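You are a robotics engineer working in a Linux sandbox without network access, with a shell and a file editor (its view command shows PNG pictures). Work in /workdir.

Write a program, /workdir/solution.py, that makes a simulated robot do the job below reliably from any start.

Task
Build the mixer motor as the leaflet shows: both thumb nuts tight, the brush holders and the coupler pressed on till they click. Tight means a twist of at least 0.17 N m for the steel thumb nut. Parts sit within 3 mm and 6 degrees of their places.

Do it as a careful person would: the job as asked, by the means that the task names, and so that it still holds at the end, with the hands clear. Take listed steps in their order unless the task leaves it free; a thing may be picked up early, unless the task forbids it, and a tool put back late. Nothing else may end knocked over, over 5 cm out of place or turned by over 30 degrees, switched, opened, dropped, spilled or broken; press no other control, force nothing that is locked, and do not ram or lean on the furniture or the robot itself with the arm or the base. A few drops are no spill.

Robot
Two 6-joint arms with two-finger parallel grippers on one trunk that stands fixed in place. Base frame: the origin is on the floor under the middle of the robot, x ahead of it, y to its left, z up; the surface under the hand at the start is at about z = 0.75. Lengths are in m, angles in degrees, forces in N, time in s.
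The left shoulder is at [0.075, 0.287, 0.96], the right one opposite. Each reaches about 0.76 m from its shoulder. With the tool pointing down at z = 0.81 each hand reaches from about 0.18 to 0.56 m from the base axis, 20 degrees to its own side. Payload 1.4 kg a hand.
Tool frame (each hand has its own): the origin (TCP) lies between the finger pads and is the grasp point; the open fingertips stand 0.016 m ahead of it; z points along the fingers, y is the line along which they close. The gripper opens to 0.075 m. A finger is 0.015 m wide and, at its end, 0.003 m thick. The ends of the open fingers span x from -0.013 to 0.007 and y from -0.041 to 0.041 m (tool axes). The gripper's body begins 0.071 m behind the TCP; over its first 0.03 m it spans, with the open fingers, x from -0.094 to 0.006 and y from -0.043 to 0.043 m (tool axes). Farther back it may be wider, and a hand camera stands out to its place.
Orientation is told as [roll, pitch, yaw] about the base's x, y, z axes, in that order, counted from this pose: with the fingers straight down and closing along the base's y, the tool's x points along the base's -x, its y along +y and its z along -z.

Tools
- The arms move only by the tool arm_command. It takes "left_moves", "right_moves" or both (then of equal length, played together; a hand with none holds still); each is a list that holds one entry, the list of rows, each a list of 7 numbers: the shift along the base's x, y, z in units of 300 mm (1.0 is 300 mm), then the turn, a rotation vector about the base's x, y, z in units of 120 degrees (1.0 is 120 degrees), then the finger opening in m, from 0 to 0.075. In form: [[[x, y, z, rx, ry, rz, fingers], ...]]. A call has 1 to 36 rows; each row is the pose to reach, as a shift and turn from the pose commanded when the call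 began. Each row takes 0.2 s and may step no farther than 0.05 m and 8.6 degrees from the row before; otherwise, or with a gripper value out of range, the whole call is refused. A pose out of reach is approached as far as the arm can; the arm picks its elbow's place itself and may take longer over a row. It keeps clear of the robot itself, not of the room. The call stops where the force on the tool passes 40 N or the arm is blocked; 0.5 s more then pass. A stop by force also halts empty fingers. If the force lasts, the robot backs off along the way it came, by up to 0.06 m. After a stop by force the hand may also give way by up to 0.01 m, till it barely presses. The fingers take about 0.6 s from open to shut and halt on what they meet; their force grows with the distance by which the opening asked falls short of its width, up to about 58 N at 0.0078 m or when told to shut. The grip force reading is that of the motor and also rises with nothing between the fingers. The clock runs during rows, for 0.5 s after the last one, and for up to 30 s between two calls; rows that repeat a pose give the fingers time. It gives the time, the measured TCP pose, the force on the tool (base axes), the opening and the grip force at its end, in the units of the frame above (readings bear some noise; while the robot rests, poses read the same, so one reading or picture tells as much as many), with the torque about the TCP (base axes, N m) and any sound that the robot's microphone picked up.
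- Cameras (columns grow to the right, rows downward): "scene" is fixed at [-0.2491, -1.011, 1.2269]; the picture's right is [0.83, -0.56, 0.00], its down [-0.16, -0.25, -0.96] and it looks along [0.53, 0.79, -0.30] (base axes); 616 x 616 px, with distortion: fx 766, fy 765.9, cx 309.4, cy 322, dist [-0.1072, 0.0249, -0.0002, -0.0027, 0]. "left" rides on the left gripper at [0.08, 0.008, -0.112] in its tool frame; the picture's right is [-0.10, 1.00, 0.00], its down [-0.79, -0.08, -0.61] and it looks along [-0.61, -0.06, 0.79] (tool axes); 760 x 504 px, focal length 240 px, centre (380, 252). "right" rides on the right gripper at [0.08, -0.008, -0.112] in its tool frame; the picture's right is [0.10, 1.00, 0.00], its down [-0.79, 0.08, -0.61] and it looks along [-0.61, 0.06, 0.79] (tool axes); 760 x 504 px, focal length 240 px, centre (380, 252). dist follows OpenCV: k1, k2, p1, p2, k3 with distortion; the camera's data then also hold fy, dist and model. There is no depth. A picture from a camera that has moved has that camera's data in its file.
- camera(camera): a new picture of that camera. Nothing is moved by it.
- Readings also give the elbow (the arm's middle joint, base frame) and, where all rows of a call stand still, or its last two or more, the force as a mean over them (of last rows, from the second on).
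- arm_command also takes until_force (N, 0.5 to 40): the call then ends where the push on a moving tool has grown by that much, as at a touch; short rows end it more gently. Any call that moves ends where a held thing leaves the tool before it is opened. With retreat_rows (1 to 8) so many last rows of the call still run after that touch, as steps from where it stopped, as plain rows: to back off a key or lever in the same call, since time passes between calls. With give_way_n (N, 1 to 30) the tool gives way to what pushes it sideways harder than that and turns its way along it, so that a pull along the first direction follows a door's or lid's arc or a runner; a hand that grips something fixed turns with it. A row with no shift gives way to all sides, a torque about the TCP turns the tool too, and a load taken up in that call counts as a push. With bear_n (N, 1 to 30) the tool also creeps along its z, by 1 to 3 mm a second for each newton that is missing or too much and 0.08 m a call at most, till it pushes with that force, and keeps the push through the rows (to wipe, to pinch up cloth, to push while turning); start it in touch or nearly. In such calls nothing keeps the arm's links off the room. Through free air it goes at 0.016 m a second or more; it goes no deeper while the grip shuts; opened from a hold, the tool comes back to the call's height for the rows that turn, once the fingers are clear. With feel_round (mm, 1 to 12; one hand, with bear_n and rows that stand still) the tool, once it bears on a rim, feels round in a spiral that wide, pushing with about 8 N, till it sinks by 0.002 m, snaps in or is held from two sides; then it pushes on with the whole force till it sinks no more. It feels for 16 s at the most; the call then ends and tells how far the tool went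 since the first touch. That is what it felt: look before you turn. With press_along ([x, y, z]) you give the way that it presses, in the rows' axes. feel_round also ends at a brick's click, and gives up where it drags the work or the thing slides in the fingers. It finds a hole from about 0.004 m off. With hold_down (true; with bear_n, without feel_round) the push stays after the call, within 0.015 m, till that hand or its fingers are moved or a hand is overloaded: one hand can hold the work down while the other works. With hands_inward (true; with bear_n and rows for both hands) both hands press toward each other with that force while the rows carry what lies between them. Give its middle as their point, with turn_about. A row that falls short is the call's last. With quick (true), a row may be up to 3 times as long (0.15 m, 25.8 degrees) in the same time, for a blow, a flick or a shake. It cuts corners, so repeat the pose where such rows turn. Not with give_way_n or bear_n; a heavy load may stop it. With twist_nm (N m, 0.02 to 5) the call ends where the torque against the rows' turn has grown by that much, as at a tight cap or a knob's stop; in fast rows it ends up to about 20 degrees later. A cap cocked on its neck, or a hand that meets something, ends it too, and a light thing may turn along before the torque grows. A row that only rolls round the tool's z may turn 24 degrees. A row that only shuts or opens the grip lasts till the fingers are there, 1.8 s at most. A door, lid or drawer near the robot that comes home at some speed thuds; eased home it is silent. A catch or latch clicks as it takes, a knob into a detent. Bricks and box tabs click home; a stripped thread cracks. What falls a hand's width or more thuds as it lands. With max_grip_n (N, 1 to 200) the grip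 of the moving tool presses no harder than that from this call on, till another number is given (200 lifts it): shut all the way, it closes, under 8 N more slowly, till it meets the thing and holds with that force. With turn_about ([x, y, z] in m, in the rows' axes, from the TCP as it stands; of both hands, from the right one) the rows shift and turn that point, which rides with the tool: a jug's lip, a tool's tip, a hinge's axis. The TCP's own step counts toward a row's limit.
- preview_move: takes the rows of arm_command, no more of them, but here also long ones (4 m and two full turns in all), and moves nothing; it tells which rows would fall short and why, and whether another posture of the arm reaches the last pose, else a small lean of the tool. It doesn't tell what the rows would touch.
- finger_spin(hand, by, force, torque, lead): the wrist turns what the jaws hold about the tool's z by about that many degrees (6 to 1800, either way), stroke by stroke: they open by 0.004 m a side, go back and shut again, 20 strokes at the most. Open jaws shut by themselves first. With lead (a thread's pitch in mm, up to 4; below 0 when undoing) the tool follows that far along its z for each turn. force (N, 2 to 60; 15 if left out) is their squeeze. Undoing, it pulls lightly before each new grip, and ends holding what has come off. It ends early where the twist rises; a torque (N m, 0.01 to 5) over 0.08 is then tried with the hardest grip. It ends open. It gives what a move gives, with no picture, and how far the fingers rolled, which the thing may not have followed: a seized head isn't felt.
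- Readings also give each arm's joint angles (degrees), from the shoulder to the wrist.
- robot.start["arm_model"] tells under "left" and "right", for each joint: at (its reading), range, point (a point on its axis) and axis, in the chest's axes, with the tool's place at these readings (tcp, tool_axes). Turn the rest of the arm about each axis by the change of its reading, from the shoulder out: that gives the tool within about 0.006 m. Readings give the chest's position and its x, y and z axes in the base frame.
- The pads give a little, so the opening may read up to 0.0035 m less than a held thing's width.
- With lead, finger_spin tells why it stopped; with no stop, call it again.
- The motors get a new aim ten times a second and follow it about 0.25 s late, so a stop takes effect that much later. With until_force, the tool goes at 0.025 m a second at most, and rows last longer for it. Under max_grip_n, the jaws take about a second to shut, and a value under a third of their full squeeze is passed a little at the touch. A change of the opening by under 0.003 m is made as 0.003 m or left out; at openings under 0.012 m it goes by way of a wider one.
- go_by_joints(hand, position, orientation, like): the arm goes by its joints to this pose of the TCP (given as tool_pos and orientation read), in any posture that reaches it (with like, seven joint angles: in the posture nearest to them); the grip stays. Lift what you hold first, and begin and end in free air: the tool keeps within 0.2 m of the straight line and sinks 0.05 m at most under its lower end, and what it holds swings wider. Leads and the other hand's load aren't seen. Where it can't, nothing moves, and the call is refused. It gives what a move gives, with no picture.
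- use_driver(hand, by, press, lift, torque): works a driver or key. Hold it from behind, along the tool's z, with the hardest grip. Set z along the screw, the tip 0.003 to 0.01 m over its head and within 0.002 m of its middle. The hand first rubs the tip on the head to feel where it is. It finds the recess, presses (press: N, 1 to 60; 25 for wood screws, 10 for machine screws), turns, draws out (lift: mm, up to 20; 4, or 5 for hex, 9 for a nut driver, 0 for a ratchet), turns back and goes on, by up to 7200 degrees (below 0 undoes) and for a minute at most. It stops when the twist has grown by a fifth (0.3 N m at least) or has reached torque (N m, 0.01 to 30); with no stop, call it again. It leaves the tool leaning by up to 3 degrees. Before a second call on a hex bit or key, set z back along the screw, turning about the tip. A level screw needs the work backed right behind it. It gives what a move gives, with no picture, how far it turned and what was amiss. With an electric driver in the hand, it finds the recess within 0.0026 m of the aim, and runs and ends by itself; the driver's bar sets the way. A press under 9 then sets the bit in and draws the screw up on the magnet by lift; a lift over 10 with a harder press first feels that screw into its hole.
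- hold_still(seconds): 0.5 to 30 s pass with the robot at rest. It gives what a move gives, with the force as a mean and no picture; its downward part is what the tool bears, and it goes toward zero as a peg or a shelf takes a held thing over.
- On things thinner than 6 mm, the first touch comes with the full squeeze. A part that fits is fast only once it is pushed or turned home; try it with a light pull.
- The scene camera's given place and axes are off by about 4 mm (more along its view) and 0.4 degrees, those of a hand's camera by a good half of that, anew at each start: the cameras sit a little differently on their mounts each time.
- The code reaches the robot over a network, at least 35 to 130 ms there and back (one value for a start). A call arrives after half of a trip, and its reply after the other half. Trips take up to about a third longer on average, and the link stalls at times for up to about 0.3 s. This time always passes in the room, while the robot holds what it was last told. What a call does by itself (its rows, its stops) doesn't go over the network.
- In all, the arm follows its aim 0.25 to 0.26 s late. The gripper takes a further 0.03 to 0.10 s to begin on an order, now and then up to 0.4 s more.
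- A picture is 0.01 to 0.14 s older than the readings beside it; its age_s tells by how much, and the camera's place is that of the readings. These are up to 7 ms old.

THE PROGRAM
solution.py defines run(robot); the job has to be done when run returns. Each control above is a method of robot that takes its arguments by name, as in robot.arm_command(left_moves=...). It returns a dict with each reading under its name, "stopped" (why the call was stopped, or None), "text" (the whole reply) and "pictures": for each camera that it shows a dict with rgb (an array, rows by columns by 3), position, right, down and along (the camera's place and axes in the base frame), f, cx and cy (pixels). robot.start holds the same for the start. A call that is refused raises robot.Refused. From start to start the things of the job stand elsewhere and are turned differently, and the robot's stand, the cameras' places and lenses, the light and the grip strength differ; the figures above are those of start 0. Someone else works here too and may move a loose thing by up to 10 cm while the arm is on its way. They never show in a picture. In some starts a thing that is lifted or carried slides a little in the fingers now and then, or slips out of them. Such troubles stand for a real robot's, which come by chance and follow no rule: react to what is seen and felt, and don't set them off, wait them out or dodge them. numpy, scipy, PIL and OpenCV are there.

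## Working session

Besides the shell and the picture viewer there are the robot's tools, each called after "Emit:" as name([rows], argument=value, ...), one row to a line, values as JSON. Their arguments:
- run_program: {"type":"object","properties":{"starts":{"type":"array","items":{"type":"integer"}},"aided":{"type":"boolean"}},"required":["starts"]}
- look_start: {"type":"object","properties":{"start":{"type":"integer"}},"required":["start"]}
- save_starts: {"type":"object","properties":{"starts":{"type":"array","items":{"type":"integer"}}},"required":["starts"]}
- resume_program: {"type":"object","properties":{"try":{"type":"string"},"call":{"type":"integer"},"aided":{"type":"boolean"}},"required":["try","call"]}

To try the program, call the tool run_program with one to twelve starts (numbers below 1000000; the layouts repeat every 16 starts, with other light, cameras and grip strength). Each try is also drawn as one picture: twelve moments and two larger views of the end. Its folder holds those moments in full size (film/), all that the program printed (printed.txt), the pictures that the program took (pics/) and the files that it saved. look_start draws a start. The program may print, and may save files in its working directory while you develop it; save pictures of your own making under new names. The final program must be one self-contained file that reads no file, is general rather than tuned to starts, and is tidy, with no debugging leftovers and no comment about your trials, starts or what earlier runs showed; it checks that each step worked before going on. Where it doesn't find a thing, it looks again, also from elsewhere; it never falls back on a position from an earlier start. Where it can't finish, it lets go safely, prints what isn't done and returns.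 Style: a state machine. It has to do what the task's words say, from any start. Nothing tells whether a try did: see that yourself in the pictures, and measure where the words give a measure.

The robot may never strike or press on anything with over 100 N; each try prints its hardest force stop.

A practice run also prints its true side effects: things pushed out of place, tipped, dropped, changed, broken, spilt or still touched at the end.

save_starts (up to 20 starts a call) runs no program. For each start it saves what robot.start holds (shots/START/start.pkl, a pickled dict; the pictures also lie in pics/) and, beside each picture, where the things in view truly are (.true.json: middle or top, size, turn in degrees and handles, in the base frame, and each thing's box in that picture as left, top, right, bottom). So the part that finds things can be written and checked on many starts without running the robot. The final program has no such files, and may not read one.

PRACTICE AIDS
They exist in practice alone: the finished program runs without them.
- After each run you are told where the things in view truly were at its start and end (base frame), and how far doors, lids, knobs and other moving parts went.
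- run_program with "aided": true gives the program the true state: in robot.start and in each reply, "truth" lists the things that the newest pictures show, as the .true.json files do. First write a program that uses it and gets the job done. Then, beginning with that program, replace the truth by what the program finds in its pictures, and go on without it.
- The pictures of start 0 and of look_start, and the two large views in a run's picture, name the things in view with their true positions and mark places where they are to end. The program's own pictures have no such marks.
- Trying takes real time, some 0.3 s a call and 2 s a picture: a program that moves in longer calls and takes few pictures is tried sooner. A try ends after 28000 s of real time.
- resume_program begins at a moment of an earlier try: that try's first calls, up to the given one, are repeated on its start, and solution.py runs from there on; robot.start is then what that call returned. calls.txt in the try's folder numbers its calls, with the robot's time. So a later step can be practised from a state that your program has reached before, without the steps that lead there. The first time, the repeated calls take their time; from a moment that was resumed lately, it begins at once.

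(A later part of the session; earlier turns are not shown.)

```bash
cd /workdir; cat src/e_view.py src/f_calibrate.py src/g_fit.py src/h_find.py
```

```text
# ---------------------------------------------------------------- pictures

TONE_SCALE = 8000.0
TONES = (np.log(np.arange(256) + 30.0) * TONE_SCALE).astype(np.uint16)
VIEW_SLACK = np.array([0.4, 0.45, 0.3, 0.06, 0.06, 0.12])       # mm and degrees that a calibration leaves open


class View:
    """A picture of a hand camera, with the place that it was taken from."""

    def __init__(self, picture, calibration, joints, opening):
        self.rgb = np.ascontiguousarray(picture["rgb"], np.uint8)
        self.focal, self.centre = picture["f"], np.array([picture["cx"], picture["cy"]]) - 0.5
        self.hand, self.joints, self.opening = calibration.hand, joints, opening
        self.mount = calibration.mount
        self.camera = calibration.tool_at(joints) @ self.mount

    @property
    def eye(self):
        return self.camera[:3, 3]

    @property
    def tool(self):
        return self.camera @ inverse(self.mount)

    def local(self, points):
        return (points - self.eye) @ self.camera[:3, :3]

    def project(self, points):
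        local = self.local(points)
        return self.focal * local[..., :2] / np.maximum(local[..., 2:], 0.005) + self.centre

    def slopes(self, points):
        """How the pixels of points move when these are shifted: [point, pixel axis, base axis]."""
        local = self.local(points)
        depth = np.maximum(local[:, 2], 0.005)[:, None, None]
        axes = self.camera[:3, :3].T
        return self.focal * (axes[:2] - local[:, :2, None] / depth * axes[2]) / depth

    def rays(self, pixels):
        return np.c_[(pixels - self.centre) / self.focal, np.ones(len(pixels))] @ self.camera[:3, :3].T

    def covers(self, points):
        pixels = self.project(points)
        size = np.array(self.rgb.shape[1::-1])
        return (self.local(points)[..., 2] > 0.02) & (pixels > 3).all(-1) & (pixels < size - 4).all(-1)

    def sees(self, points):
        """In the picture and beside the gripper."""
        seen = self.covers(points)
        pixels = self.project(points[seen]).astype(int)
        seen[seen] = self.open_field[pixels[:, 1], pixels[:, 0]] > 0
        return seen

    def behind(self, points, things):
        """Which points the gripper or one of the things hides."""
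        to_tool = inverse(self.tool)
        out = hidden(self.mount[:3, 3], carry(to_tool, points), gripper_solids(round(self.opening / MM)), -1.0 * MM)
        for thing in things:
            to_thing = inverse(thing.pose)
            out |= hidden(carry(to_thing, self.eye), carry(to_thing, points), thing.kind.shape.solids, -0.3 * MM)
        return out

    @cached_property
    def open_field(self):
        mask = np.full(self.rgb.shape[:2], 255, np.uint8)
        for piece in gripper_pieces(self.opening):
            corners = self.project(carry(self.tool, np.maximum(piece, [-1, -1, -0.15])))
            cv2.fillConvexPoly(mask, cv2.convexHull(corners.round().astype(np.int32)), 0)
        return cv2.erode(mask, np.ones((15, 15), np.uint8))

    @cached_property
    def tones(self):
        return cv2.GaussianBlur(TONES[self.rgb], (0, 0), 0.6)

    @cached_property
    def edgels(self):
        """Pixel, normal (as an angle) and weight of every point on an edge."""
        gx, gy = (cv2.Scharr(self.tones, cv2.CV_32F, *d, scale=1 / 16 / TONE_SCALE) for d in ((1, 0), (0, 1)))
        total = np.ones((1, 3), np.float32) / 3
        xx, yy, xy = (cv2.transform(term, total) for term in (gx * gx, gy * gy, gx * gy))
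        strength = np.sqrt(np.hypot(xx - yy, 2 * xy))
        floor = max(0.03, 3 * np.median(strength[::5, ::5]))
        rows, columns = np.nonzero(strength[1:-1, 1:-1] > floor)
        at = rows + 1, columns + 1
        normal = 0.5 * np.arctan2(2 * xy[at], xx[at] - yy[at])
        pixels, across = np.c_[at[1], at[0]].astype(np.float32), np.c_[np.cos(normal), np.sin(normal)]
        before, here, after = sample(strength, pixels - across), strength[at], sample(strength, pixels + across)
        ridge = (here > before) & (here >= after)
        pixels += across * (0.5 * (before - after) / np.minimum(before + after - 2 * here, -1e-6))[:, None]
        weight = here ** 2 / (here ** 2 + (2 * floor) ** 2)
        return pixels[ridge], normal[ridge], weight[ridge]

    @cached_property
    def edge_field(self):
        """Per pixel, the edges near it as a vector at twice their normal's angle."""
        return gather(*self.edgels, self.rgb.shape[:2], 1.0)

    def colours(self, points):
        return sample(self.rgb, self.project(points)).astype(float)


def sample(image, pixels):
    flat = pixels.reshape(-1, 2).astype(np.float32)
    padded = np.zeros((-(-(len(flat) + 1) // 256) * 256, 2), np.float32)
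    padded[:len(flat)] = flat
    values = cv2.remap(image, padded.reshape(-1, 256, 2), None, cv2.INTER_LINEAR, borderMode=cv2.BORDER_REPLICATE)
    return values.reshape((-1,) + image.shape[2:])[:len(flat)].reshape(pixels.shape[:-1] + image.shape[2:])


def gather(spots, normal, weight, size, blur):
    """Edge points as a field of doubled-angle vectors; a clear line gives length 1."""
    corner = np.floor(spots).astype(int)
    keep = (corner >= 0).all(1) & (corner < np.array(size[::-1]) - 1).all(1)
    corner, share, normal, weight = corner[keep], (spots - corner)[keep], normal[keep], weight[keep]
    index = (corner[:, 1] * size[1] + corner[:, 0])[:, None] + [0, 1, size[1], size[1] + 1]
    shares = (np.c_[1 - share[:, 1], share[:, 1]][:, :, None] * np.c_[1 - share[:, 0], share[:, 0]][:, None]).reshape(-1, 4)
    field = np.dstack([np.bincount(index.ravel(), (shares * (weight * wave(2 * normal))[:, None]).ravel(),
                                   size[0] * size[1]).reshape(size) for wave in (np.cos, np.sin)])
    return cv2.GaussianBlur(field.astype(np.float32), (0, 0), blur) * float(np.sqrt(2 * np.pi * (blur ** 2 + 1 / 6)))


# ---------------------------------------------------------------- calibration from the survey's pictures

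def find_tracks(views):
    """Spots seen in several views: view index, spot index and pixel of each sighting."""
    sift = cv2.SIFT_create(1100, contrastThreshold=0.012, enable_precise_upscale=True)
    pixels, looks = [], []
    for view in views:
        keys, look = sift.detectAndCompute(cv2.cvtColor(view.rgb, cv2.COLOR_RGB2GRAY), view.open_field)
        pixels.append(np.array([key.pt for key in keys]).reshape(-1, 2))
        looks.append(np.sqrt(look / look.sum(1, keepdims=True)) if keys else np.zeros((0, 128), np.float32))
    first = np.cumsum([0] + [len(p) for p in pixels])
    rays = [unit(view.rays(p)) for view, p in zip(views, pixels)]
    links = [np.zeros((0, 2), int)]
    for i, j in zip(*np.triu_indices(len(views), 1)):
        if length(views[i].eye - views[j].eye) > 0.45 or min(len(pixels[i]), len(pixels[j])) < 12:
            continue
        likeness = looks[i] @ looks[j].T
        a, b = np.arange(len(likeness)), likeness.argmax(1)
        mutual, best = likeness.argmax(0)[b] == a, likeness[a, b]
        likeness[a, b] = 0
        meet = np.abs(np.cross(rays[i], rays[j][b]) @ unit(views[j].eye - views[i].eye)) < 0.13
        keep = mutual & meet & (1 - best < 0.6 * (1 - likeness.max(1)))
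        if keep.sum() >= 12:
            a, b = a[keep], b[keep]
            flat = [(pixels[k][m] - views[k].centre) / views[k].focal for k, m in ((i, a), (j, b))]
            fits = cv2.findEssentialMat(*flat, np.eye(3), cv2.RANSAC, 0.99, 0.8 / views[i].focal, 200)[1]
            if fits is not None and fits.sum() >= 10:
                links.append(np.c_[a + first[i], b + first[j]][fits.ravel() > 0])
    links = np.vstack(links)
    spot = connected_components(sparse.coo_matrix((np.ones(len(links)), links.T), (first[-1],) * 2), False)[1]
    seen_in = np.repeat(np.arange(len(views)), np.diff(first))
    view_count = np.bincount(np.unique(np.c_[spot, seen_in], axis=0)[:, 0])
    keep = ((view_count >= 2) & (view_count >= 0.85 * np.bincount(spot)))[spot]
    return seen_in[keep], np.unique(spot[keep], return_inverse=True)[1], np.vstack(pixels)[keep]


def summed(index, values, count):
    return (sparse.csr_matrix((np.ones(len(index)), (index, np.arange(len(index)))), (count, len(index)))
            @ values.reshape(len(index), -1)).reshape((count,) + values.shape[1:])


def adjust_cameras(views, calibrations, information, pull):
    """One Gauss-Newton step on the views' places and the arms' calibrations, given what the pictures ask
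    of the places (in mm and degrees). Returns the places' steps."""
    count, size = 6 * len(views), len(Calibration.SPREAD)
    H, g = np.zeros((count + 2 * size,) * 2), np.zeros(count + 2 * size)
    H[:count, :count], g[:count] = information, pull
    columns = {hand: count + k * size + np.arange(size) for k, hand in enumerate(SIDES)}
    for hand, own in columns.items():
        values = calibrations[hand].values
        H[own, own] += Calibration.SPREAD ** -2
        g[own] += (Calibration.USUAL - values) / Calibration.SPREAD ** 2
        taken = [i for i, view in enumerate(views) if view.hand == hand]
        if not taken:
            continue
        joints = np.array([views[i].joints for i in taken])
        trials = [Calibration(hand, values + step) for step in np.vstack([np.zeros(size), 1e-3 * np.eye(size)])]
        expected, *varied = (trial.tool_at(joints) @ trial.mount for trial in trials)
        slopes = np.stack([gap(expected, other) / STEP * 1e3 for other in varied], -1)
        misses = gap(expected, np.array([views[i].camera for i in taken])) / STEP
        for i, slope, miss in zip(taken, slopes, misses):
            J, used = np.c_[-np.eye(6), slope] / VIEW_SLACK[:, None], np.r_[6 * i + np.arange(6), own]
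            H[np.ix_(used, used)] += J.T @ J
            g[used] += J.T @ (miss / VIEW_SLACK)
    step = np.linalg.solve(H, g)
    for hand, own in columns.items():
        calibrations[hand] = Calibration(hand, calibrations[hand].values + step[own])
    steps = step[:count].reshape(-1, 6)
    for view, own in zip(views, steps):
        view.camera, view.mount = nudged(view.camera, own * STEP), calibrations[view.hand].mount
    return steps


def calibrate_by_spots(views, calibrations):
    """Bundle adjustment on textured spots. Returns the well-known spots, and what they tell of the views' places."""
    seen_in, spot, pixels = find_tracks(views)
    count, groups = spot.max() + 1, [seen_in == i for i in range(len(views))]
    block_rows = 6 * seen_in[:, None, None] + np.arange(6)[:, None] + np.zeros(3, int)
    block_columns = 3 * spot[:, None, None] + np.arange(3) + np.zeros((6, 1), int)

    def blocks(values):
        return sparse.csr_matrix((values.ravel(), (block_rows.ravel(), block_columns.ravel())),
                                 (6 * len(views), 3 * count))

    def each(function, values):
        return np.concatenate([function(view, values[group]) for view, group in zip(views, groups)])

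    for tolerance in (12, 5, 2, 1, 0.7, 0.7):
        eyes, rays = np.array([view.eye for view in views])[seen_in], unit(each(View.rays, pixels))
        across = np.eye(3) - rays[:, :, None] * rays[:, None] + 1e-6 * np.eye(3)
        places = np.linalg.solve(summed(spot, across, count), summed(spot, across @ (eyes + rays)[..., None], count))[..., 0]
        for _ in range(3):
            points = places[spot]
            miss = pixels - each(View.project, points)
            weight = (each(View.local, points)[:, 2] > 0.05) / (1 + (length(miss) / tolerance) ** 2) / tolerance ** 2
            to_point = each(View.slopes, points) * MM
            arms = (points - np.array([view.eye for view in views])[seen_in]) / MM
            to_view = -np.dstack([to_point, np.cross(arms[:, None], to_point) * np.radians(1)])
            point_T, view_T = (np.swapaxes(J, 1, 2) * weight[:, None, None] for J in (to_point, to_view))
            V = summed(spot, point_T @ to_point, count) + 1e-5 * np.eye(3)
            point_pull = summed(spot, point_T @ miss[..., None], count)[..., 0]
            V, link = np.linalg.inv(V), view_T @ to_point
            W, Y = blocks(link), blocks(link @ V[spot])
            information = (sparse.block_diag(summed(seen_in, view_T @ to_view, len(views))) - Y @ W.T).toarray()
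            pull = summed(seen_in, view_T @ miss[..., None], len(views)).ravel() - Y @ point_pull.ravel()
            steps = adjust_cameras(views, calibrations, information, pull)
            places += (V @ (point_pull - (W.T @ steps.ravel()).reshape(-1, 3))[..., None])[..., 0] * MM
    agree = np.bincount(spot, length(miss) < 1.0)
    sure = (agree >= np.maximum(2, 0.7 * np.bincount(spot))) & (np.trace(V, axis1=1, axis2=2) < 5 ** 2)
    return places[sure], (information, pull - information @ steps.ravel())


# ---------------------------------------------------------------- fitting models to pictures

ON_BENCH = np.array([20, 20, 0.3, 0.1, 0.1, 20.0])      # how far a pose may be off, in mm and degrees


class Sighting:
    """The edges of one thing that should show in one view."""

    def __init__(self, view, thing, others=()):
        self.view, shape = view, thing.kind.shape
        points, tangents = shape.outline(carry(inverse(thing.pose), view.eye))
        placed = carry(thing.pose, points)
        keep = view.covers(placed)
        if keep.any():
            keep[keep] = ~view.behind(placed[keep], in_line(view.eye, thing, others))
        self.share = keep.mean()
        self.points, self.tangents = points[keep], tangents[keep]
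        run = (view.slopes(placed[keep]) @ (self.tangents @ thing.pose[:3, :3].T)[..., None])[..., 0]
        self.weights = np.minimum(length(run) * shape.spacing * MM / 2.5, 1)
        self.along = unit(run)
        self.across = self.along[:, ::-1] * [1, -1]
        self.size = self.weights.sum()

    def scores(self, poses):
        """For each pose, how much of the outline lies on edges of the right direction."""
        pick = slice(None, None, len(self.points) // 120 + 1)
        field = sample(self.view.edge_field, self.view.project(carry(poses, self.points[pick])))
        x, y = self.across[pick].T
        return (field * np.c_[x * x - y * y, 2 * x * y]).sum(-1) @ self.weights[pick] * pick.step

    def misses(self, T, reach):
        """Pixels from each model point to the edge that fits it best, and how clear that edge is."""
        steps = np.arange(-reach - 1, reach + 1.01, 0.5)
        line = self.view.project(carry(T, self.points))[:, None] + steps[:, None] * self.across[:, None]
        tones = sum(sample(self.view.tones, line + k * self.along[:, None]) / 3 / TONE_SCALE for k in (-0.8, 0, 0.8))
        slope = length(tones[:, 2:] - tones[:, :-2])
        before, here, after = slope[:, :-2], slope[:, 1:-1], slope[:, 2:]
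        miss = steps[2:-2] + 0.25 * (before - after) / np.minimum(before + after - 2 * here, -1e-9)
        clear = ((here > before) & (here >= after)) * here ** 2 / (here ** 2 + 0.07 ** 2)
        best = np.arange(len(miss)), (clear * here ** 0.3 * np.exp(-0.5 * (miss / (0.6 * reach)) ** 2)).argmax(1)
        return np.clip(miss[best], -reach, reach), clear[best]

    def terms(self, T, reach):
        """Normal equations for a step (mm, degrees) of T."""
        miss, clear = self.misses(T, reach)
        placed = carry(T, self.points)
        J = (self.across[:, None] @ self.view.slopes(placed))[:, 0]
        J = np.c_[J, np.cross(placed - T[:3, 3], J)] * STEP
        weighted = J.T * (self.weights * clear / (1 + (miss / (0.3 * reach)) ** 2))
        return weighted @ J, weighted @ miss

    def match(self, T):
        """The weight of the model points that lie on an edge, beyond those that would by chance."""
        miss, clear = self.misses(T, 2.5)
        close = max(0.6, 0.4 * MM * self.view.focal / self.view.local(T[:3, 3])[2])
        return self.weights @ (clear * (1.4 * np.exp(-0.5 * (miss / close) ** 2) - 0.4))


def in_line(eye, thing, others):
    """Those of the others that may stand between eye and thing."""
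    sight, found = thing.middle - eye, []
    for other in others:
        to_other = other.middle - eye
        along = np.clip(to_other @ sight / (sight @ sight), 0, 1)
        if other is not thing and length(to_other - along * sight) < other.kind.extent + thing.kind.extent:
            found.append(other)
    return found


def sightings(thing, views, others=(), most=6):
    """The views that show most of the thing."""
    near = [view for view in views if view.local(thing.middle)[2] > 0.03 and length(view.eye - thing.middle) < 0.6]
    found = [Sighting(view, thing, others) for view in near if view.covers(thing.skin[::5]).any()]
    return sorted((s for s in found if s.size > (4 if s.share > 0.25 else 50)), key=lambda s: -s.size)[:most]


def refine(thing, seen, spread, reaches=(3, 2.5, 2, 1.5, 1.5), expected=None, axes=np.eye(3)):
    """Moves the thing onto the edges seen. spread, in the given axes, tells how far it may be from expected."""
    if not seen:
        return 0.0
    expected = thing.pose if expected is None else expected
    frame = np.kron(np.eye(2), axes)
    prior, slack = frame @ np.diag(spread ** -2.0) @ frame.T, np.diag(VIEW_SLACK[:3] ** -2)
    shifts = np.zeros((len(seen), 3))
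    for reach in reaches:
        H, g, own = prior.copy(), prior @ (gap(thing.pose, expected) / STEP), []
        for sighting, shift in zip(seen, shifts):
            Hv, gv = sighting.terms(shifted(thing.pose, shift * MM), reach)
            K = np.linalg.solve(Hv[:3, :3] + slack, np.c_[Hv[:3], gv[:3] - slack @ shift]) * (len(seen) > 1)
            H, g = H + Hv - Hv[:, :3] @ K[:, :6], g + gv - Hv[:, :3] @ K[:, 6]
            own.append(K)
        step = np.linalg.solve(H, g)
        thing.pose = nudged(thing.pose, step * STEP)
        shifts += [K[:, 6] - K[:, :6] @ step for K in own]
    matches = [s.match(shifted(thing.pose, shift * MM)) for s, shift in zip(seen, shifts)]
    return sum(matches) / sum(s.size for s in seen)


def steps_grid(*axes):
    """All pose steps that combine the given values (mm and degrees)."""
    return np.stack(np.meshgrid(*axes, indexing="ij"), -1).reshape(-1, 6) * STEP


def either_way(limit, step):
    return step * np.arange(-round(limit / step), round(limit / step) + 1)


def best_of(poses, seen):
    return poses[np.argmax(sum(sighting.scores(poses) for sighting in seen))]


def relocate(thing, views, others=(), reach=6.0):
    """Finds a thing on the bench near where it is thought to be. Returns how well it matches (0 to 1)."""
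    seen = sightings(thing, views, others)
    if not seen:
        return 0.0
    fine = np.degrees(1.5 * MM / thing.kind.radius)
    turns = either_way(min(fine * max(3, reach / 1.5), 25), fine) if thing.turns else [0]
    shifts = either_way(reach, 1.0 if reach < 8 else 1.5)
    thing.pose = best_of(nudged(thing.settled, steps_grid(shifts, shifts, [0], [0], [0], turns)), seen[:3])
    return refine(thing, sightings(thing, [s.view for s in seen], others) or seen, ON_BENCH)


def calibrate_by_things(views, calibrations, things, earlier):
    """Bundle adjustment on the things' edges, on top of the earlier equations: it ties the views to the bench."""
    seen = [sightings(thing, views, things, 8) for thing in things]
    moved = np.zeros(6 * len(views))
    for reach in (2.5, 2, 1.5, 1.5):
        information, pull, solutions = earlier[0].copy(), earlier[1] - earlier[0] @ moved, []
        for thing, own in zip(things, seen):
            H, link = np.diag(ON_BENCH ** -2.0), np.zeros((len(moved), 6))
            g = H @ (gap(thing.pose, thing.settled) / STEP)
            for sighting in own:
                Hv, gv = sighting.terms(thing.pose, reach)
                lever, at = -np.eye(6), 6 * views.index(sighting.view) + np.arange(6)
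                lever[:3, 3:] = np.cross(np.eye(3), thing.pose[:3, 3] - sighting.view.eye) * np.radians(1) / MM
                information[np.ix_(at, at)] += lever.T @ Hv @ lever
                pull[at] += lever.T @ gv
                H, g, link[at] = H + Hv, g + gv, lever.T @ Hv
            solutions.append(np.linalg.solve(H, np.c_[link.T, g]))
            information, pull = information - link @ solutions[-1][:, :-1], pull - link @ solutions[-1][:, -1]
        steps = adjust_cameras(views, calibrations, information, pull).ravel()
        moved += steps
        for thing, solution in zip(things, solutions):
            thing.pose = nudged(thing.pose, (solution[:, -1] - solution[:, :-1] @ steps) * STEP)


# ---------------------------------------------------------------- finding things on the bench

WORK_AREA = np.array([[0.15, -0.58], [0.74, 0.58]])
FOUND = 0.22        # a thing counts as seen from this rating on


class Relief:
    """The edges of several views, laid onto level planes over an area of the bench."""

    CELL = 2 * MM
    RIM = 56        # cells added all round, so that a thing may reach beyond the area

    def __init__(self, views, area):
        self.corner = area[0] - self.RIM * self.CELL
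        self.inner = np.ceil((area[1] - area[0]) / self.CELL).astype(int)
        self.size = self.inner + 2 * self.RIM
        cells = np.stack(np.meshgrid(*map(np.arange, self.size)), -1)[::4, ::4]
        ground = np.dstack([self.corner + cells * self.CELL, np.full(cells.shape[:2], BENCH + 0.012)])
        cover = sum(view.sees(ground) * self.trust(view, ground) for view in views) + 0.15
        self.cover = cv2.resize(cv2.blur(cover, (3, 3)).astype(np.float32), tuple(self.size))[..., None]
        self.edges, self.levels = [np.concatenate(part) for part in zip(*map(self.edges_of, views))], {}

    @staticmethod
    def trust(view, points):
        """Rises to 1 with the number of pixels on a square millimetre."""
        depth = np.maximum(view.local(points)[..., 2], 0.02)
        return np.minimum((view.focal * 1.2 * MM) ** 2 * (view.eye[2] - BENCH) / depth ** 3, 1)

    def edges_of(self, view):
        """Each edge point's place on the bench, its shift for a metre of height, its normal and its weight."""
        pixels, normal, weight = view.edgels
        rays, beside = view.rays(pixels), view.rays(pixels + np.c_[-np.sin(normal), np.cos(normal)])
        keep = (rays[:, 2] < -0.25) & (view.open_field[pixels[:, 1].astype(int), pixels[:, 0].astype(int)] > 0)
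        slant, next_slant = (r[keep, :2] / r[keep, 2:] for r in (rays, beside))
        height = view.eye[2] - BENCH
        spots, run = view.eye[:2] - slant * height, (next_slant - slant) * height
        weight = weight[keep] * length(run) / self.CELL * self.trust(view, np.c_[spots, np.full(len(spots), BENCH)])
        near = (spots > self.corner).all(1) & (spots < self.corner + self.size * self.CELL).all(1)
        keep = near & (length(spots - view.eye[:2]) < 0.45)
        return spots[keep], slant[keep], np.arctan2(run[keep, 1], run[keep, 0]), weight[keep]

    def level(self, k):
        if k not in self.levels:
            spots, slant, direction, weight = self.edges
            cells = (spots + slant * k * self.CELL - self.corner) / self.CELL
            field = gather(cells, direction, weight, tuple(self.size[::-1]), 0.55) / self.cover
            self.levels[k] = cv2.split(field)
        return self.levels[k]

    def sweep(self, kind, T):
        """For each cell, how well the level edges of a thing lying like T over that cell fit."""
        points, tangents = kind.shape.outline(carry(inverse(T), [0.002, 0.001, BENCH + 2]))
        points, tangents = carry(T, points) - BENCH * UP, tangents @ T[:3, :3].T
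        flat = np.flatnonzero((np.abs(tangents[:, 2]) < 0.5) & (points[:, 2] > 2 * MM))
        flat = flat[np.linspace(0, len(flat) - 1, min(len(flat), 56)).astype(int)]
        total = np.zeros(self.inner[::-1], np.float32)
        for (i, j, k), (x, y) in zip(np.round(points[flat] / self.CELL).astype(int), unit(tangents[flat, :2])):
            for field, share in zip(self.level(k), (x * x - y * y, 2 * x * y)):
                cv2.scaleAdd(field[self.RIM + j:, self.RIM + i:][:self.inner[1], :self.inner[0]], share, total, total)
        return total / len(flat)

    def candidates(self, kind, rest, count):
        """Things of the kind, resting so, where they fit best."""
        period = kind.period if rest[0] != 90 else 180 if kind.reversible else 360
        yaws = spaced(0, period, min(np.degrees(3 * MM / kind.extent), 15))[:-1] if period else [0]
        best, best_yaw = np.full(self.inner[::-1], -1, np.float32), np.zeros(self.inner[::-1], np.float32)
        for yaw in yaws:
            total = self.sweep(kind, kind.resting(rest, yaw, (0, 0)))
            best_yaw[total > best] = yaw
            np.maximum(best, total, out=best)
        rows, columns = np.nonzero((best >= cv2.dilate(best, np.ones((9, 9), np.uint8))) & (best > 0.04))
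        order = np.argsort(-best[rows, columns])[:count]
        spots = self.corner + (np.c_[columns, rows][order] + self.RIM) * self.CELL
        return [Thing(kind, kind.resting(rest, yaw, spot), rest) for yaw, spot in zip(best_yaw[rows, columns][order], spots)]


def colour_fit(thing, views, others=()):
    """How like the thing's own colour its marked places look (0 to 1)."""
    shape, fits = thing.kind.shape, []
    if shape.marks is None:
        return 1.0
    marks = carry(thing.pose, shape.marks)
    for view in views:
        shown = (view.covers(marks) & ~hidden(carry(inverse(thing.pose), view.eye), shape.marks, shape.solids, MM)
                 & ~view.behind(marks, in_line(view.eye, thing, others)))
        if shown.any():
            red, green, blue = np.log((np.median(view.colours(marks[shown]), 0) + 5) / (shape.colour + 5))
            fits.append(np.exp(-0.5 * ((green / 0.6) ** 2 + ((red - green) / 0.22) ** 2 + ((green - blue) / 0.27) ** 2)))
    return np.mean(fits) if fits else 0.5


def rate(thing, views, others=(), reach=3.0):
    """Settles the thing where it fits best nearby and rates it by edges and colour."""
    match = relocate(thing, views, others, reach)
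    if match < FOUND:
        return match / 2
    return match * (0.4 + 0.6 * colour_fit(thing, [s.view for s in sightings(thing, views, others)], others))


def overlap(a, b):
    """Whether one of two things reaches well into the other."""
    if b.kind is BOARD and a.rest not in a.kind.rests:
        return False
    if length(a.middle - b.middle) > a.kind.extent + b.kind.extent:
        return False
    return any(depth_in(carry(inverse(p.pose), np.vstack([q.skin, q.middle])), p.kind.shape.solids).max() > 2 * MM
               for p, q in ((a, b), (b, a)))


def depth_in(points, solids):
    """How deep each point lies in the solids; outside them, about minus its distance."""
    return np.max([-(points @ planes[:, :3].T + planes[:, 3]).max(-1) for planes in solids], 0)


def search(wanted, views, known, area=WORK_AREA, any_rest=False):
    """Looks for things of the wanted kinds beside the known ones, the large ones first."""
    relief, found = Relief(views, area), []
    for group in (KINDS[:2], KINDS[2:6], KINDS[6:]):
        rated, taken = [], known + found
        planks = [(board, Relief(views, bounds(board.skin))) for board in taken if board.kind is BOARD]
        for kind in (kind for kind in group if kind in wanted):
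            for tip, lift in kind.rests if any_rest else kind.rests[:1]:
                things = relief.candidates(kind, (tip, lift), 3 * kind.count + 2 * len(wanted) // 3)
                things += [thing for board, plank in planks for thing in plank.candidates(kind, (tip, lift + PLANK), 2)
                           if within(thing.middle, area) and stands_over(thing, board)]
                rated += [(rate(thing, views, taken), thing) for thing in things if not crowded(thing, taken)]
        for rating, thing in sorted(rated, key=lambda pair: -pair[0]):
            room = sum(other.kind is thing.kind for other in found) < wanted.count(thing.kind)
            if rating > FOUND and room and not crowded(thing, known + found):
                found.append(thing)
    return found


def crowded(thing, others):
    return any(overlap(thing, other) for other in others)


def stands_over(thing, board):
    return depth_in(carry(inverse(board.pose), np.append(thing.middle[:2], BENCH + 4 * MM)), board.kind.shape.solids) > -MM


def bounds(points, margin=0.0):
    return np.array([points[:, :2].min(0) - margin, points[:, :2].max(0) + margin])


def within(points, area):
    return (points[..., :2] >= area[0]).all(-1) & (points[..., :2] <= area[1]).all(-1)
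```

```bash
cd /workdir; cat src/i_hand.py src/j_world.py
```

```text
# ---------------------------------------------------------------- moving a hand

ROW_UNITS = np.r_[np.full(3, 0.3), np.full(3, np.radians(120))]
ROW_TURN = np.radians(7)
MAX_ROWS = 36


class Setback(Exception):
    """Something did not go as meant; the job goes on from a fresh look."""


def rows_needed(step, pace):
    return np.maximum(length(step[..., :3]) / pace, length(step[..., 3:]) / ROW_TURN)


def straight(start, end, pace):
    """Poses, one a row, on the straight line to end."""
    step = gap(start, end)
    count = int(rows_needed(step, pace) * 0.999) + 1
    return nudged(start, step * np.arange(1, count + 1)[:, None] / count)


def swing(hand, start, end, pace):
    """Joint angles, one set a row, on the way between two postures; the ends are eased."""
    way = np.linspace(start, end, 41)
    tools = chain(hand, way)[0]
    effort = np.r_[0, np.cumsum(rows_needed(gap(tools[:-1], tools[1:]), pace) + 1e-6)]
    marks = np.linspace(0, effort[-1], int(effort[-1] + 0.5) + 2)[1:]
    marks = np.insert(marks, -1, marks[-1] - marks[0] / 4)
    return start + np.interp(marks, effort, np.linspace(0, 1, 41))[:, None] * (end - start)


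class Hand:
    """One arm: what it reads, what it was told, and what it holds."""

    def __init__(self, robot, name, calibrations):
        self.robot, self.name, self.calibrations = robot, name, calibrations
        self.clicks = 0
        self.note(robot.start)
        self.command, self.opening = self.read, min(self.width, WIDEST)
        self.lag = np.zeros(6)      # the command leads the reading by this step
        self.load = None            # the held thing, with its pose in the tool's axes

    def note(self, reply):
        turned = Rotation.from_euler("xyz", reply[f"{self.name}_orientation"], degrees=True)
        self.read = pose(turned.as_matrix() @ DOWN, reply[f"{self.name}_tool_pos"])
        self.joints = joints_for(self.name, self.read)
        self.width, self.force = reply[f"{self.name}_width"], np.array(reply[f"{self.name}_wrist_force"])
        self.twist = reply[f"{self.name}_torque"][2]
        self.stopped, self.text = reply.get("stopped"), reply.get("text", "")
        self.clicks += any(line.startswith("heard") and ("snap" in line or "click" in line) for line in self.text.splitlines())

    @property
    def calibration(self):
        return self.calibrations[self.name]

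    @property
    def tool(self):
        """Where the tool truly is."""
        return self.calibration.tool_at(self.joints)

    @property
    def held(self):
        return Thing(self.load.kind, self.tool @ self.load.pose)

    @property
    def grips(self):
        """Whether something keeps the fingers from closing as far as they were told."""
        return self.width > self.opening + 3 * MM

    def as_read(self, T):
        return chain(self.name, self.calibration.joints_for(T))[0]

    def look(self):
        picture = self.robot.camera(camera=self.name)["pictures"][self.name]
        return View(picture, self.calibration, self.joints, float(np.clip(self.width, 0, WIDEST)))

    def send(self, commands, **options):
        """Plays commanded poses, one a row. Tells whether they all ran."""
        commands = np.vstack([straight(a, b, 0.049) for a, b in zip([self.command, *commands], commands)])
        while len(commands):
            steps = gap(self.command, commands[:MAX_ROWS])
            count = max(1, np.cumprod(length(steps[:, 3:]) < np.radians(120)).sum())
            rows = np.c_[steps[:count] / ROW_UNITS, np.full(count, self.opening)]
            self.note(self.robot.arm_command(**{f"{self.name}_moves": [rows.tolist()]}, **options))
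            if self.stopped:
                self.forget_command()
                return False
            self.command, commands = commands[count - 1], commands[count:]
        return True

    def forget_command(self):
        """After a stop the robot takes the place it has reached as its command."""
        self.command, self.lag = self.read, np.zeros(6)

    def move_freely(self, commands):
        if not self.send(commands):
            raise Setback(f"the {self.name} hand was stopped: {self.stopped}")
        lead = gap(self.read, self.command)
        if length(lead[:3]) > 0.03:
            self.forget_command()
            raise Setback(f"the {self.name} hand fell short")
        self.lag = self.lag + 0.4 * (lead - self.lag)

    def follow(self, postures, pace=0.04):
        """Goes through free air by way of these joint angles."""
        legs = zip([joints_for(self.name, self.command)] + postures, postures)
        self.move_freely(chain(self.name, np.vstack([swing(self.name, a, b, pace) for a, b in legs]))[0])

    def aim(self, T):
        """The command that should bring the tool to T."""
        return nudged(self.as_read(T), self.lag)

    def glide(self, T, pace=0.015):
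        self.move_freely(straight(self.command, self.aim(T), pace))

    def arrive(self, T, tolerance=MM, tries=4):
        """Glides to T until friction leaves the tool close enough."""
        for _ in range(tries):
            self.glide(T)
            if np.abs(gap(self.tool, T)[:3]).max() < tolerance:
                break

    def work_to(self, T, radius=0.0, pace=MM, linger=0):
        """Goes slowly toward T against whatever it meets, circling on the way to find a hole."""
        end = self.aim(T)
        way = np.array(list(straight(self.command, end, pace)) + [end] * linger)
        rows = np.arange(len(way))
        phase, size = 1.4 * rows, radius * np.minimum(1, rows[::-1] / 4)
        self.send(shifted(way, size[:, None] * np.c_[np.cos(phase), np.sin(phase), 0 * phase]))

    def set_fingers(self, opening):
        self.opening = float(np.clip(opening, 0, WIDEST))
        self.send(self.command[None])

    def grip(self, width):
        """Squeezes hard on something that should be this wide."""
        self.set_fingers(width - 9 * MM)
        if not self.grips or self.width > width + 3 * MM:
            raise Setback(f"the {self.name} hand has no proper hold")


# ---------------------------------------------------------------- the room as the robot knows it

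FAR = 0.03      # clearances are measured up to this
WRIST = box_corners(-84, -4, 40, -280, -200)


def robot_cloud():
    """Points on the robot's own shelf, arm bases and mast."""
    shelf = [(x, y, 0.85) for x in spaced(0.08, 0.164, 0.02) for y in spaced(-0.437, 0.437, 0.012)]
    front = [(0.164, y, z) for z in (0.797, 0.815, 0.833) for y in spaced(-0.437, 0.437, 0.012)]
    posts = [(*spot, z) for at in ((0.06, 0.3), (0.06, -0.3), (0, 0))
             for spot in ring(0.05, 10, at) for z in spaced(0.86, 1.1, 0.025)]
    return np.array(shelf + front + posts)


def leaning_plane(spots):
    """x = a + b * y + c * height of the leaflet's face, and the spots on it."""
    terms = np.c_[np.ones(len(spots)), spots[:, 1], spots[:, 2] - BENCH]
    samples = np.random.default_rng(0).integers(len(spots), size=(300, 3))
    planes = (np.linalg.pinv(terms[samples]) @ spots[samples, :1])[..., 0]
    on_plane = np.abs(planes @ terms.T - spots[:, 0]) < 4 * MM
    on_plane = on_plane[np.argmax(on_plane.sum(1) * (np.abs(planes[:, 1]) < 0.6) * (np.abs(planes[:, 2]) < 1))]
    return np.linalg.lstsq(terms[on_plane], spots[on_plane, 0], rcond=None)[0], on_plane


def clutter_clouds(spots, things):
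    """Points on whatever else stands on the bench, and on a guard line that carries on the leaflet's foot."""
    skins = np.vstack([thing.skin for thing in things])
    spots = spots[(spots[:, 2] > BENCH + 0.012) & (spots[:, 2] < BENCH + 0.4) & within(spots, np.array([[0.2, -0.8], [0.95, 0.8]]))]
    spots = spots[cKDTree(skins[:, :2]).query(spots[:, :2])[0] > 0.02]
    clouds, guard = [robot_cloud()], np.zeros((0, 3))
    if len(spots) > 40:
        (a, b, c), on_plane = leaning_plane(spots)
        low, high = np.percentile(spots[on_plane, 1], [1, 99]) + [-0.04, 0.04]
        y, z = (grid.ravel() for grid in np.meshgrid(spaced(low, high, 0.012), spaced(0, 0.35, 0.012)))
        clouds.append(np.c_[a + b * y + c * z, y, BENCH + z])
        y, z = (grid.ravel() for grid in np.meshgrid(spaced(-0.6, 0.6, 0.015), spaced(0, 0.11, 0.015)))
        guard = np.c_[a + b * y + 0.02, y, BENCH + z][(y > high) | (z < 0.03)]
        spots = spots[~on_plane & (spots[:, 0] < a + b * spots[:, 1] + 0.06)]
    backed = cKDTree(spots).query(spots, 3)[0][:, -1] < 0.03
    clouds += [spaced(spot * [1, 1, 0] + BENCH * UP, spot, 0.012) for spot in spots[backed]]
    return np.vstack(clouds), guard


class Bulk:
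    """The gripper, with what it holds, as convex pieces in the tool's axes."""

    def __init__(self, opening, load=None):
        pieces = gripper_pieces(opening) + CAMERA + [WRIST] + ([load.skin] if load else [])
        solids = gripper_solids(round(opening / MM)) + [half_spaces(piece) for piece in pieces[len(BODY) + 4:]]
        self.planes = np.vstack(solids).astype(np.float32)
        self.firsts = np.cumsum([0] + [len(planes) for planes in solids[:-1]])
        self.corners = np.vstack(pieces)
        self.box = self.corners.min(0) - FAR, self.corners.max(0) + FAR

    def clearance(self, tools, cloud):
        """For each tool pose, the distance to the nearest point of the cloud."""
        corners, result = carry(tools, self.corners), np.full(len(tools), FAR)
        cloud = cloud[((cloud > corners.min((0, 1)) - FAR) & (cloud < corners.max((0, 1)) + FAR)).all(1)]
        for i, T in enumerate(tools):
            local = (cloud - T[:3, 3]) @ T[:3, :3]
            local = local[((local > self.box[0]) & (local < self.box[1])).all(1)].astype(np.float32)
            if len(local):
                outside = np.maximum.reduceat(self.planes[:, :3] @ local.T + self.planes[:, 3:], self.firsts)
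                result[i] = min(result[i], outside.min())
        return result

    def height(self, tools, behind=np.inf):
        """How far the lowest corner is above the bench; only those with the tool's z under behind count."""
        return (tools[..., 2, :3] @ self.corners[self.corners[:, 2] < behind].T).min(-1) + tools[..., 2, 3] - BENCH


class World:
    """The loose parts, the motor as far as it is built, and what else is in the way."""

    def __init__(self, things, spots):
        self.things = [thing for thing in things if thing.kind is not FRAME]
        self.motor = next(thing for thing in things if thing.kind is FRAME)
        self.fitted = []        # things with their poses in the frame's axes
        self.clutter, self.guard = clutter_clouds(spots, things)
        ground = np.vstack([thing.skin[:, :2] for thing in things])
        self.area, self.outline = bounds(ground), half_spaces(ground)

    def inland(self, spots):
        """How far spots lie within the stretch that is surely bench, as things lay on it."""
        return -(spots @ self.outline[:, :2].T + self.outline[:, 2]).max(-1)

    def everything(self, *without):
        return [thing for thing in self.things + [self.motor] if thing not in without]

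    def cloud(self, *without):
        return np.vstack([thing.skin for thing in self.everything(*without)] + [self.clutter, self.guard])

    def drop_guard(self, thing):
        """Gives up the guard line near a thing that cannot be had otherwise. Tells whether any of it was there."""
        near = length(self.guard[:, :2] - thing.middle[:2]) < 0.14
        self.guard = self.guard[~near]
        return near.any()

    def add_fitted(self, part):
        self.fitted.append(part)
        shape = Shape(2.5).join(FRAME.shape, np.eye(4))
        for part in self.fitted:
            shape.join(part.kind.shape, part.pose)
        self.motor.kind = Kind("motor", shape, STUD_TOP, period=180)

    def missing(self):
        """The kind of each thing whose place is not known."""
        known = [thing.kind for thing in self.things + self.fitted] + [FRAME]
        return [kind for kind in KINDS for _ in range(kind.count - known.count(kind))]

    def update(self, views, area):
        """Forgets the things in the area that are not where they were, and looks there for the missing ones."""
        for thing in (thing for thing in self.everything() if within(thing.middle, area)):
            others, before = self.everything(thing), thing.pose
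            if len(sightings(thing, views, others)) > 1 and relocate(thing, views, others) < FOUND:
                thing.pose = before
                if thing is self.motor:
                    self.find_motor(views, area)
                else:
                    self.things.remove(thing)
        self.things += search(self.missing(), views, self.everything(), area, any_rest=True)

    def find_motor(self, views, area):
        for frame in search([FRAME], views, [], area):
            yaw = heading(self.motor.pose) + wrap(heading(frame.pose) - heading(self.motor.pose), 180)
            self.motor.pose = FRAME.resting(frame.rest, yaw, frame.middle[:2])

    def free_spots(self, thing, reserved, count=24):
        """Well-spread places on the bench with the most room for the thing and the fingers."""
        spots = spots_in(self.area, 0.012)
        spots = spots[self.inland(spots) > thing.kind.radius - 0.01]
        room = cKDTree(np.vstack([self.cloud(thing)[:, :2], *reserved])).query(spots)[0]
        room = np.minimum(room - max(thing.kind.radius + 0.006, 0.032), 0.032) - 0.005 * np.abs(spots[:, 1])
        chosen = []
        while len(chosen) < count and room.max() > 0:
            chosen.append(spots[np.argmax(room)])
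            room[length(spots - chosen[-1]) < 0.05] = 0
        return chosen


def spots_in(area, step):
    return np.stack(np.meshgrid(*(spaced(a, b, step) for a, b in np.transpose(area))), -1).reshape(-1, 2)


def raised(hand, q, height):
    """A posture near q with the tool at least this high, drawn in as far as the reach demands."""
    T = chain(hand, q)[0]
    inward = -about("z", q[0])[:, 0] * np.arange(0, 0.3, 0.01)[:, None]
    position = T[:3, 3] + max(0, height - T[2, 3]) * UP + inward
    eased = tool_axes(q[0], np.clip(q[3], 5, 35), q[4] / 2) @ about("z", -q[5])
    postures = joints_for(hand, np.stack([pose(R, position) for R in (T[:3, :3], eased)], 1).reshape(-1, 4, 4))
    detour = np.add.outer(length(inward), [0, 0.04]).ravel()
    return postures[np.argmin(detour + (joint_room(hand, postures) < 3))]


def route(hand, start, end, cloud, bulk):
    """Tool poses by which the hand gets from start to end with room to spare, going no higher than it must."""
    ends = joints_for(hand, np.array([start, end]))
    heights = (0.83, 0.87, 0.91, 0.95, 1.0)
    plans = [[]] + [[raised(hand, q, z) for q in ends] for z in heights]
    plans += [[raised(hand, ends[0], a), raised(hand, ends.mean(0), 1.02), raised(hand, ends[1], b)]
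              for a in heights[::2] for b in heights[::2]]
    best = -np.inf, None
    for plan in plans:
        postures = [ends[0]] + plan + [ends[1]]
        tools = chain(hand, np.vstack([ends[:1]] + [swing(hand, a, b, 0.015) for a, b in zip(postures, postures[1:])]))[0]
        room = np.minimum(bulk.clearance(tools, cloud), bulk.height(tools))
        gone = np.r_[0, np.cumsum(length(np.diff(tools[:, :3, 3], axis=0)))]
        needed = np.minimum(0.024, np.minimum(room[0] + 0.15 * gone, room[-1] + 0.15 * (gone[-1] - gone)))
        best = max(best, ((room - needed).min(), postures[1:]), key=lambda pair: pair[0])
        if best[0] > -2 * MM:
            break
    if best[0] < -0.016:
        raise Setback(f"the {hand} hand has no free way")
    return chain(hand, np.array(best[1]))[0]
```

```bash
cd /workdir; cat src/k_plan.py
```

```text
# ---------------------------------------------------------------- choosing grasps

@dataclass(frozen=True)
class Pinch:
    """A way to hold a part, in mm: the point on its axis that is gripped, and how far ahead of the TCP that lies."""
    height: float
    depth: float
    width: float
    turn: float = 0         # 0: the fingers close along the part's y; 90: along its x
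    steepest: float = 90    # degrees by which the tool may be pitched against the part's axis
    cost: float = 0
    aside: float = 0        # the point lies this far off the axis, along the part's y
    tip: float = 0          # the part is gripped as it lies when turned by this about its y


PINCHES = {
    FRAME: [Pinch(24, 11, 20, turn=90, steepest=48, aside=SOCKET_Y), Pinch(24, 11, 20, turn=-90, steepest=48, aside=SOCKET_Y)],
    BEARING: [Pinch(7.5, 13, 26), Pinch(6, 12.5, 26, cost=1.0)],
    HOLDER: [Pinch(17, 11, 15.6, turn=90, steepest=32), Pinch(16, 12, 30, cost=1.0),
             Pinch(11.5, 11, 23, turn=90, steepest=44, tip=90), Pinch(11.5, 11, 23, turn=-90, steepest=44, tip=90)],
    BRASS: [Pinch(29, 8, 14), Pinch(21, 12, 14, cost=1.0)],
    STATOR: [Pinch(17, 4, 56, steepest=44)],
    ARMATURE: [Pinch(100, 0, 8), Pinch(85, 6, 8, cost=1.0)],
    BLUE: [Pinch(13, 9, 14), Pinch(11, 12, 14, cost=1.0)],
    BRIDGE: [Pinch(5, 13, 38, steepest=44), Pinch(6.5, 13, 38, steepest=44, cost=1.0)],
    NUT: [Pinch(9.5, 11, 25)],
    FAN: [Pinch(11, 10, 54, steepest=44)],
    COUPLER: [Pinch(10, 10, 30)],
}
PICK_GAP, RELEASE_GAP = 9 * MM, 5 * MM      # between an open finger and the part
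REGRASP_COST = 4.0


@dataclass(eq=False)
class Grasp:
    pinch: Pinch
    pitch: float

    @property
    def width(self):
        return self.pinch.width * MM

    @property
    def tool(self):
        """The tool's pose in the part's axes."""
        pinch = self.pinch
        R = about("y", -pinch.tip) @ tool_axes(pinch.turn, self.pitch)
        return pose(R, ([0, pinch.aside, pinch.height] - R @ [0.5, 0, pinch.depth]) * MM)


@lru_cache(maxsize=None)
def grasps_of(kind):
    pitches = np.r_[either_way(56, 4), -90, -78, -66, 66, 78, 90]
    return [Grasp(pinch, pitch) for pinch in PINCHES[kind] for pitch in pitches if abs(pitch) <= pinch.steepest]


def symmetries(kind, T):
    """The turns that leave the part, lying as at T, as it is."""
    if kind.period:
        yaws = np.arange(0, 360, kind.period)
    elif abs(T[2, 2]) > 0.9:
        yaws = np.arange(0, 360, 15)
    else:
        yaws = angle(T[2, 1], T[2, 0]) + np.array([0, 180])
    turns = pose(about("z", yaws))
    flipped = pose(about("y", 180), 2 * kind.middle)
    return np.vstack([turns, turns @ flipped]) if kind.reversible and abs(T[2, 2]) < 0.9 else turns


def shortfall(value, least, ample):
    """A cost that is 0 from ample on, 2 at least, and endless under that."""
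    return np.where(value < least, np.inf, 2 * np.clip((ample - value) / (ample - least), 0, 1) ** 2)


class Placement:
    """One pose of a part, and what each grasp of each hand costs there."""

    def __init__(self, thing, rise, gap, least_room, cloud):
        self.thing, self.rise, self.gap, self.least_room, self.cloud = thing, rise, gap, least_room, cloud
        self.grasps = grasps_of(thing.kind)
        self.tools = thing.pose @ symmetries(thing.kind, thing.pose)[:, None] @ np.array([g.tool for g in self.grasps])
        tilt = np.degrees(np.arccos(np.clip(-self.tools[..., 2, 2], -1, 1)))
        bulk = bulk_at(40)
        cost = ((tilt / 28) ** 2 + [grasp.pinch.cost / 2 for grasp in self.grasps]
                + shortfall(bulk.height(self.tools), 0, 1.5 * MM) + shortfall(bulk.height(self.tools, 0), 3 * MM, 12 * MM))
        self.costs = np.array([cost + reach_cost(hand, self.tools, rise) for hand in SIDES])
        self.best = self.costs.min(1).ravel()       # for each hand and grasp
        self.checked = False

    def check(self):
        """Adds the cost of what is in the way."""
        for pinch in PINCHES[self.thing.kind]:
            open_ = np.isfinite(self.costs).any(0) & [grasp.pinch == pinch for grasp in self.grasps]
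            if open_.any():
                room = np.minimum(*(bulk_at(round(pinch.width + 2 * gap / MM)).clearance(self.tools[open_], self.cloud)
                                    for gap in (0, self.gap)))
                self.costs[:, open_] += shortfall(room, self.least_room, self.least_room + 9 * MM)
        self.best, self.checked = self.costs.min(1).ravel(), True
        return self

    def tool_for(self, choice, near):
        """The best tool pose for this hand and grasp; of much the same ones, that with the least turn from near."""
        hand, grasp = divmod(choice, len(self.grasps))
        tools, costs = self.tools[:, grasp], self.costs[hand, :, grasp]
        return tools[np.argmin(costs + 0.15 * length(gap(near, tools)[:, 3:]))]


@lru_cache(maxsize=None)
def bulk_at(opening_mm):
    return Bulk(min(opening_mm * MM, WIDEST))


def reach_cost(hand, tools, rise):
    low, high = (joints_for(hand, shifted(tools, lift * UP)) for lift in (0, rise))
    room = np.minimum(joint_room(hand, low), joint_room(hand, high) + 1.5)
    return shortfall(room, 5, 16) + 0.1 * (low[..., 5] / 90) ** 2


@dataclass
class Move:
    """One carry: from where the thing is to a stop on the bench or to its seat."""
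    hand: str
    grasp: Grasp
    source: Placement
    target: Placement
    choice: int
    cost: float


def plan_move(source, goals, stops):
    """The first carry of the cheapest way to one of the goals, by way of two stops at the most."""
    stops = lru_cache(stops)
    source.check()
    while True:
        direct = (source.best + np.array([goal.best for goal in goals])).min(1)
        chains = [[goals[np.argmin(direct)]]]
        if direct.min() > REGRASP_COST + 1 and stops():
            chains += stop_chains(source, goals, stops())
        cost, best = min(((chain_cost([source] + way), way) for way in chains), key=lambda pair: pair[0])
        if not np.isfinite(cost):
            return None
        unchecked = [placement for placement in best if not placement.checked]
        if not unchecked:
            choice = int(np.argmin(source.best + best[0].best))
            hand, grasp = divmod(choice, len(source.grasps))
            return Move(list(SIDES)[hand], source.grasps[grasp], source, best[0], choice, cost)
        for placement in unchecked:
            placement.check()


def chain_cost(placements):
    return sum((a.best + b.best).min() + REGRASP_COST for a, b in zip(placements, placements[1:])) - REGRASP_COST


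def stop_chains(source, goals, stops):
    """The cheapest way by one stop, and the cheapest by two."""
    at_stop = np.array([stop.best for stop in stops])
    to_stop = (source.best + at_stop).min(1)
    onward = np.array([(goal.best + at_stop).min(1) for goal in goals])
    from_stop, goal = onward.min(0), onward.argmin(0)
    only = np.argmin(to_stop + from_stop)
    arrive, leave = to_stop[:, None] + at_stop, from_stop[:, None] + at_stop
    between = np.argmin(arrive.min(0) + leave.min(0))
    first, second = np.argmin(arrive[:, between]), np.argmin(leave[:, between])
    return [[stops[only], goals[goal[only]]], [stops[first], stops[second], goals[goal[second]]]]


def hover_rise(thing):
    """How far over its grasp the hand stops to look at a thing on the bench."""
    return min(thing.skin[:, 2].max() - BENCH, 0.038) + 0.016


def on_bench(thing, cloud, least_room):
    return Placement(thing, hover_rise(thing), PICK_GAP, least_room, cloud)


def stops_for(thing, world, reserved=()):
    """Placements on the bench where the thing may be put down, lying as it does or nearer upright."""
    kind, cloud, spots = thing.kind, world.cloud(thing), world.free_spots(thing, reserved)
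    stops = []
    for tip, lift in (rest for rest in kind.rests if rest[0] <= min(thing.rest[0], 90) and kind is not ARMATURE):
        askew = (tip + 5, lift + 0.6) if tip < thing.rest[0] else (tip, lift)       # it rights itself when let go
        yaws = np.arange(0, 360 if askew[0] else kind.period or 1, 30 if tip or kind.period else 90)
        stops += [on_bench(Thing(kind, kind.resting(askew, yaw, spot), (tip, lift)), cloud, 5 * MM)
                  for yaw, spot in product(yaws, spots)]
    return stops


def plan_aside(thing, world, reserved):
    """A carry that takes the thing away from the reserved spots."""
    stops = stops_for(thing, world, reserved)
    return plan_move(on_bench(thing, world.cloud(thing), 3 * MM), stops, lambda: []) if stops else None


# ---------------------------------------------------------------- bringing the frame within easy reach

PLATE = np.array([65, 45]) * MM


@dataclass
class Haul:
    """Sliding the frame over the bench by one of its sockets."""
    hand: str
    tool: np.ndarray
    shift: np.ndarray
    first: Move | None      # a carry that has to clear the way before


def stand_cost(frames, world):
    """How awkward it is to build the motor with the frame at each of these poses."""
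    roots = np.array([arm_root(hand)[:2] for hand in SIDES])
    studs = carry(frames, np.array([[STUD_X, 0, 0], [-STUD_X, 0, 0]]) * MM)[..., None, :2]
    middles = frames[:, :2, 3]
    reach = length(middles[:, None] - roots)
    cost = excess(length(studs - roots).min(-1).max(-1), 0.44, 0.01) + excess(reach, 0.46, 0.09).sum(-1)
    for armature in (thing.middle[:2] for thing in world.things if thing.kind is ARMATURE):
        cost += excess(reach[:, np.argmin(length(armature - roots))], 0.46, 0.04) + excess(0.13, length(middles - armature), 0.02)
    walls = np.vstack([world.clutter, world.guard])[:, :2]
    return cost + excess(0.15, cKDTree(walls).query(middles)[0], 0.025)


def excess(value, limit, unit):
    return (np.maximum(value - limit, 0) / unit) ** 2


def off_plate(frame, shifts, points):
    """For each shift, how near the frame's plate comes to the points on its way."""
    points = np.unique((carry(inverse(frame), points)[:, :2] / 0.004).round(), axis=0) * 0.004
    moves = shifts @ frame[:3, :2]
    return np.min([length(np.maximum(np.abs(points - share * moves[:, None]) - PLATE, 0)).min(1)
                   for share in np.linspace(0, 1, 9)], 0)


def plan_haul(world):
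    """The haul that is most worth its while, if any is."""
    frame = world.motor.pose
    shifts = np.insert(spots_in([[-0.27, -0.27], [0.27, 0.27]], 0.015), 2, 0, axis=1)
    corners = carry(shifted(frame, shifts), np.c_[rectangle(*PLATE), np.zeros(4)])[..., :2]
    shifts = shifts[(world.inland(corners).min(1) > -0.005) & (length(shifts) > 0.02) & (length(shifts) < 0.28)]
    blocks = {thing: off_plate(frame, shifts, thing.skin) < (0.012 if thing.kind is BOARD else 0.02) for thing in world.things}
    cost = stand_cost(shifted(frame, shifts), world) + 3 + 10 * length(shifts)
    for thing, blocked in blocks.items():
        cost[blocked] += np.inf if thing.kind in (BOARD, ARMATURE) else 1 + (thing.kind.radius / 0.025) ** 2
    staying = stand_cost(frame[None], world)[0]
    for _ in range(30):
        if not (cost < staying).any():
            return None
        best = np.argmin(cost)
        cost[best] = np.inf
        blockers = [thing for thing in world.things if blocks[thing][best]]
        way = shifted(frame, np.linspace(0, 1, 5)[:, None] * shifts[best])
        hand, tool = haul_grasp(way, world.cloud(world.motor, *blockers))
        if hand is None:
            continue
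        swept = carry(way, np.insert(spots_in([-PLATE, PLATE], 0.015), 2, 0, axis=1))[..., :2].reshape(-1, 2)
        largest = max(blockers, key=lambda thing: thing.kind.radius, default=None)
        first = largest and plan_aside(largest, world, [swept])
        if first or not largest:
            return Haul(hand, tool, shifts[best], first)
        cost[blocks[largest]] = np.inf
    return None


def haul_grasp(way, cloud):
    """The hand, and its first tool pose, that best keeps hold of a socket through these poses of the frame."""
    skin = FRAME.shape.skin
    skin = skin[(np.abs(skin[:, 1]) < 15 * MM) | (skin[:, 2] < 13.5 * MM)]
    stands = [Placement(Thing(FRAME, T), 0.03, RELEASE_GAP, 2 * MM, np.vstack([cloud, carry(T, skin)])).check() for T in way]
    costs = sum(stand.costs for stand in stands)
    hand, *grasp = np.unravel_index(np.argmin(costs), costs.shape)
    return list(SIDES)[hand] if np.isfinite(costs.min()) else None, stands[0].tools[tuple(grasp)]
```

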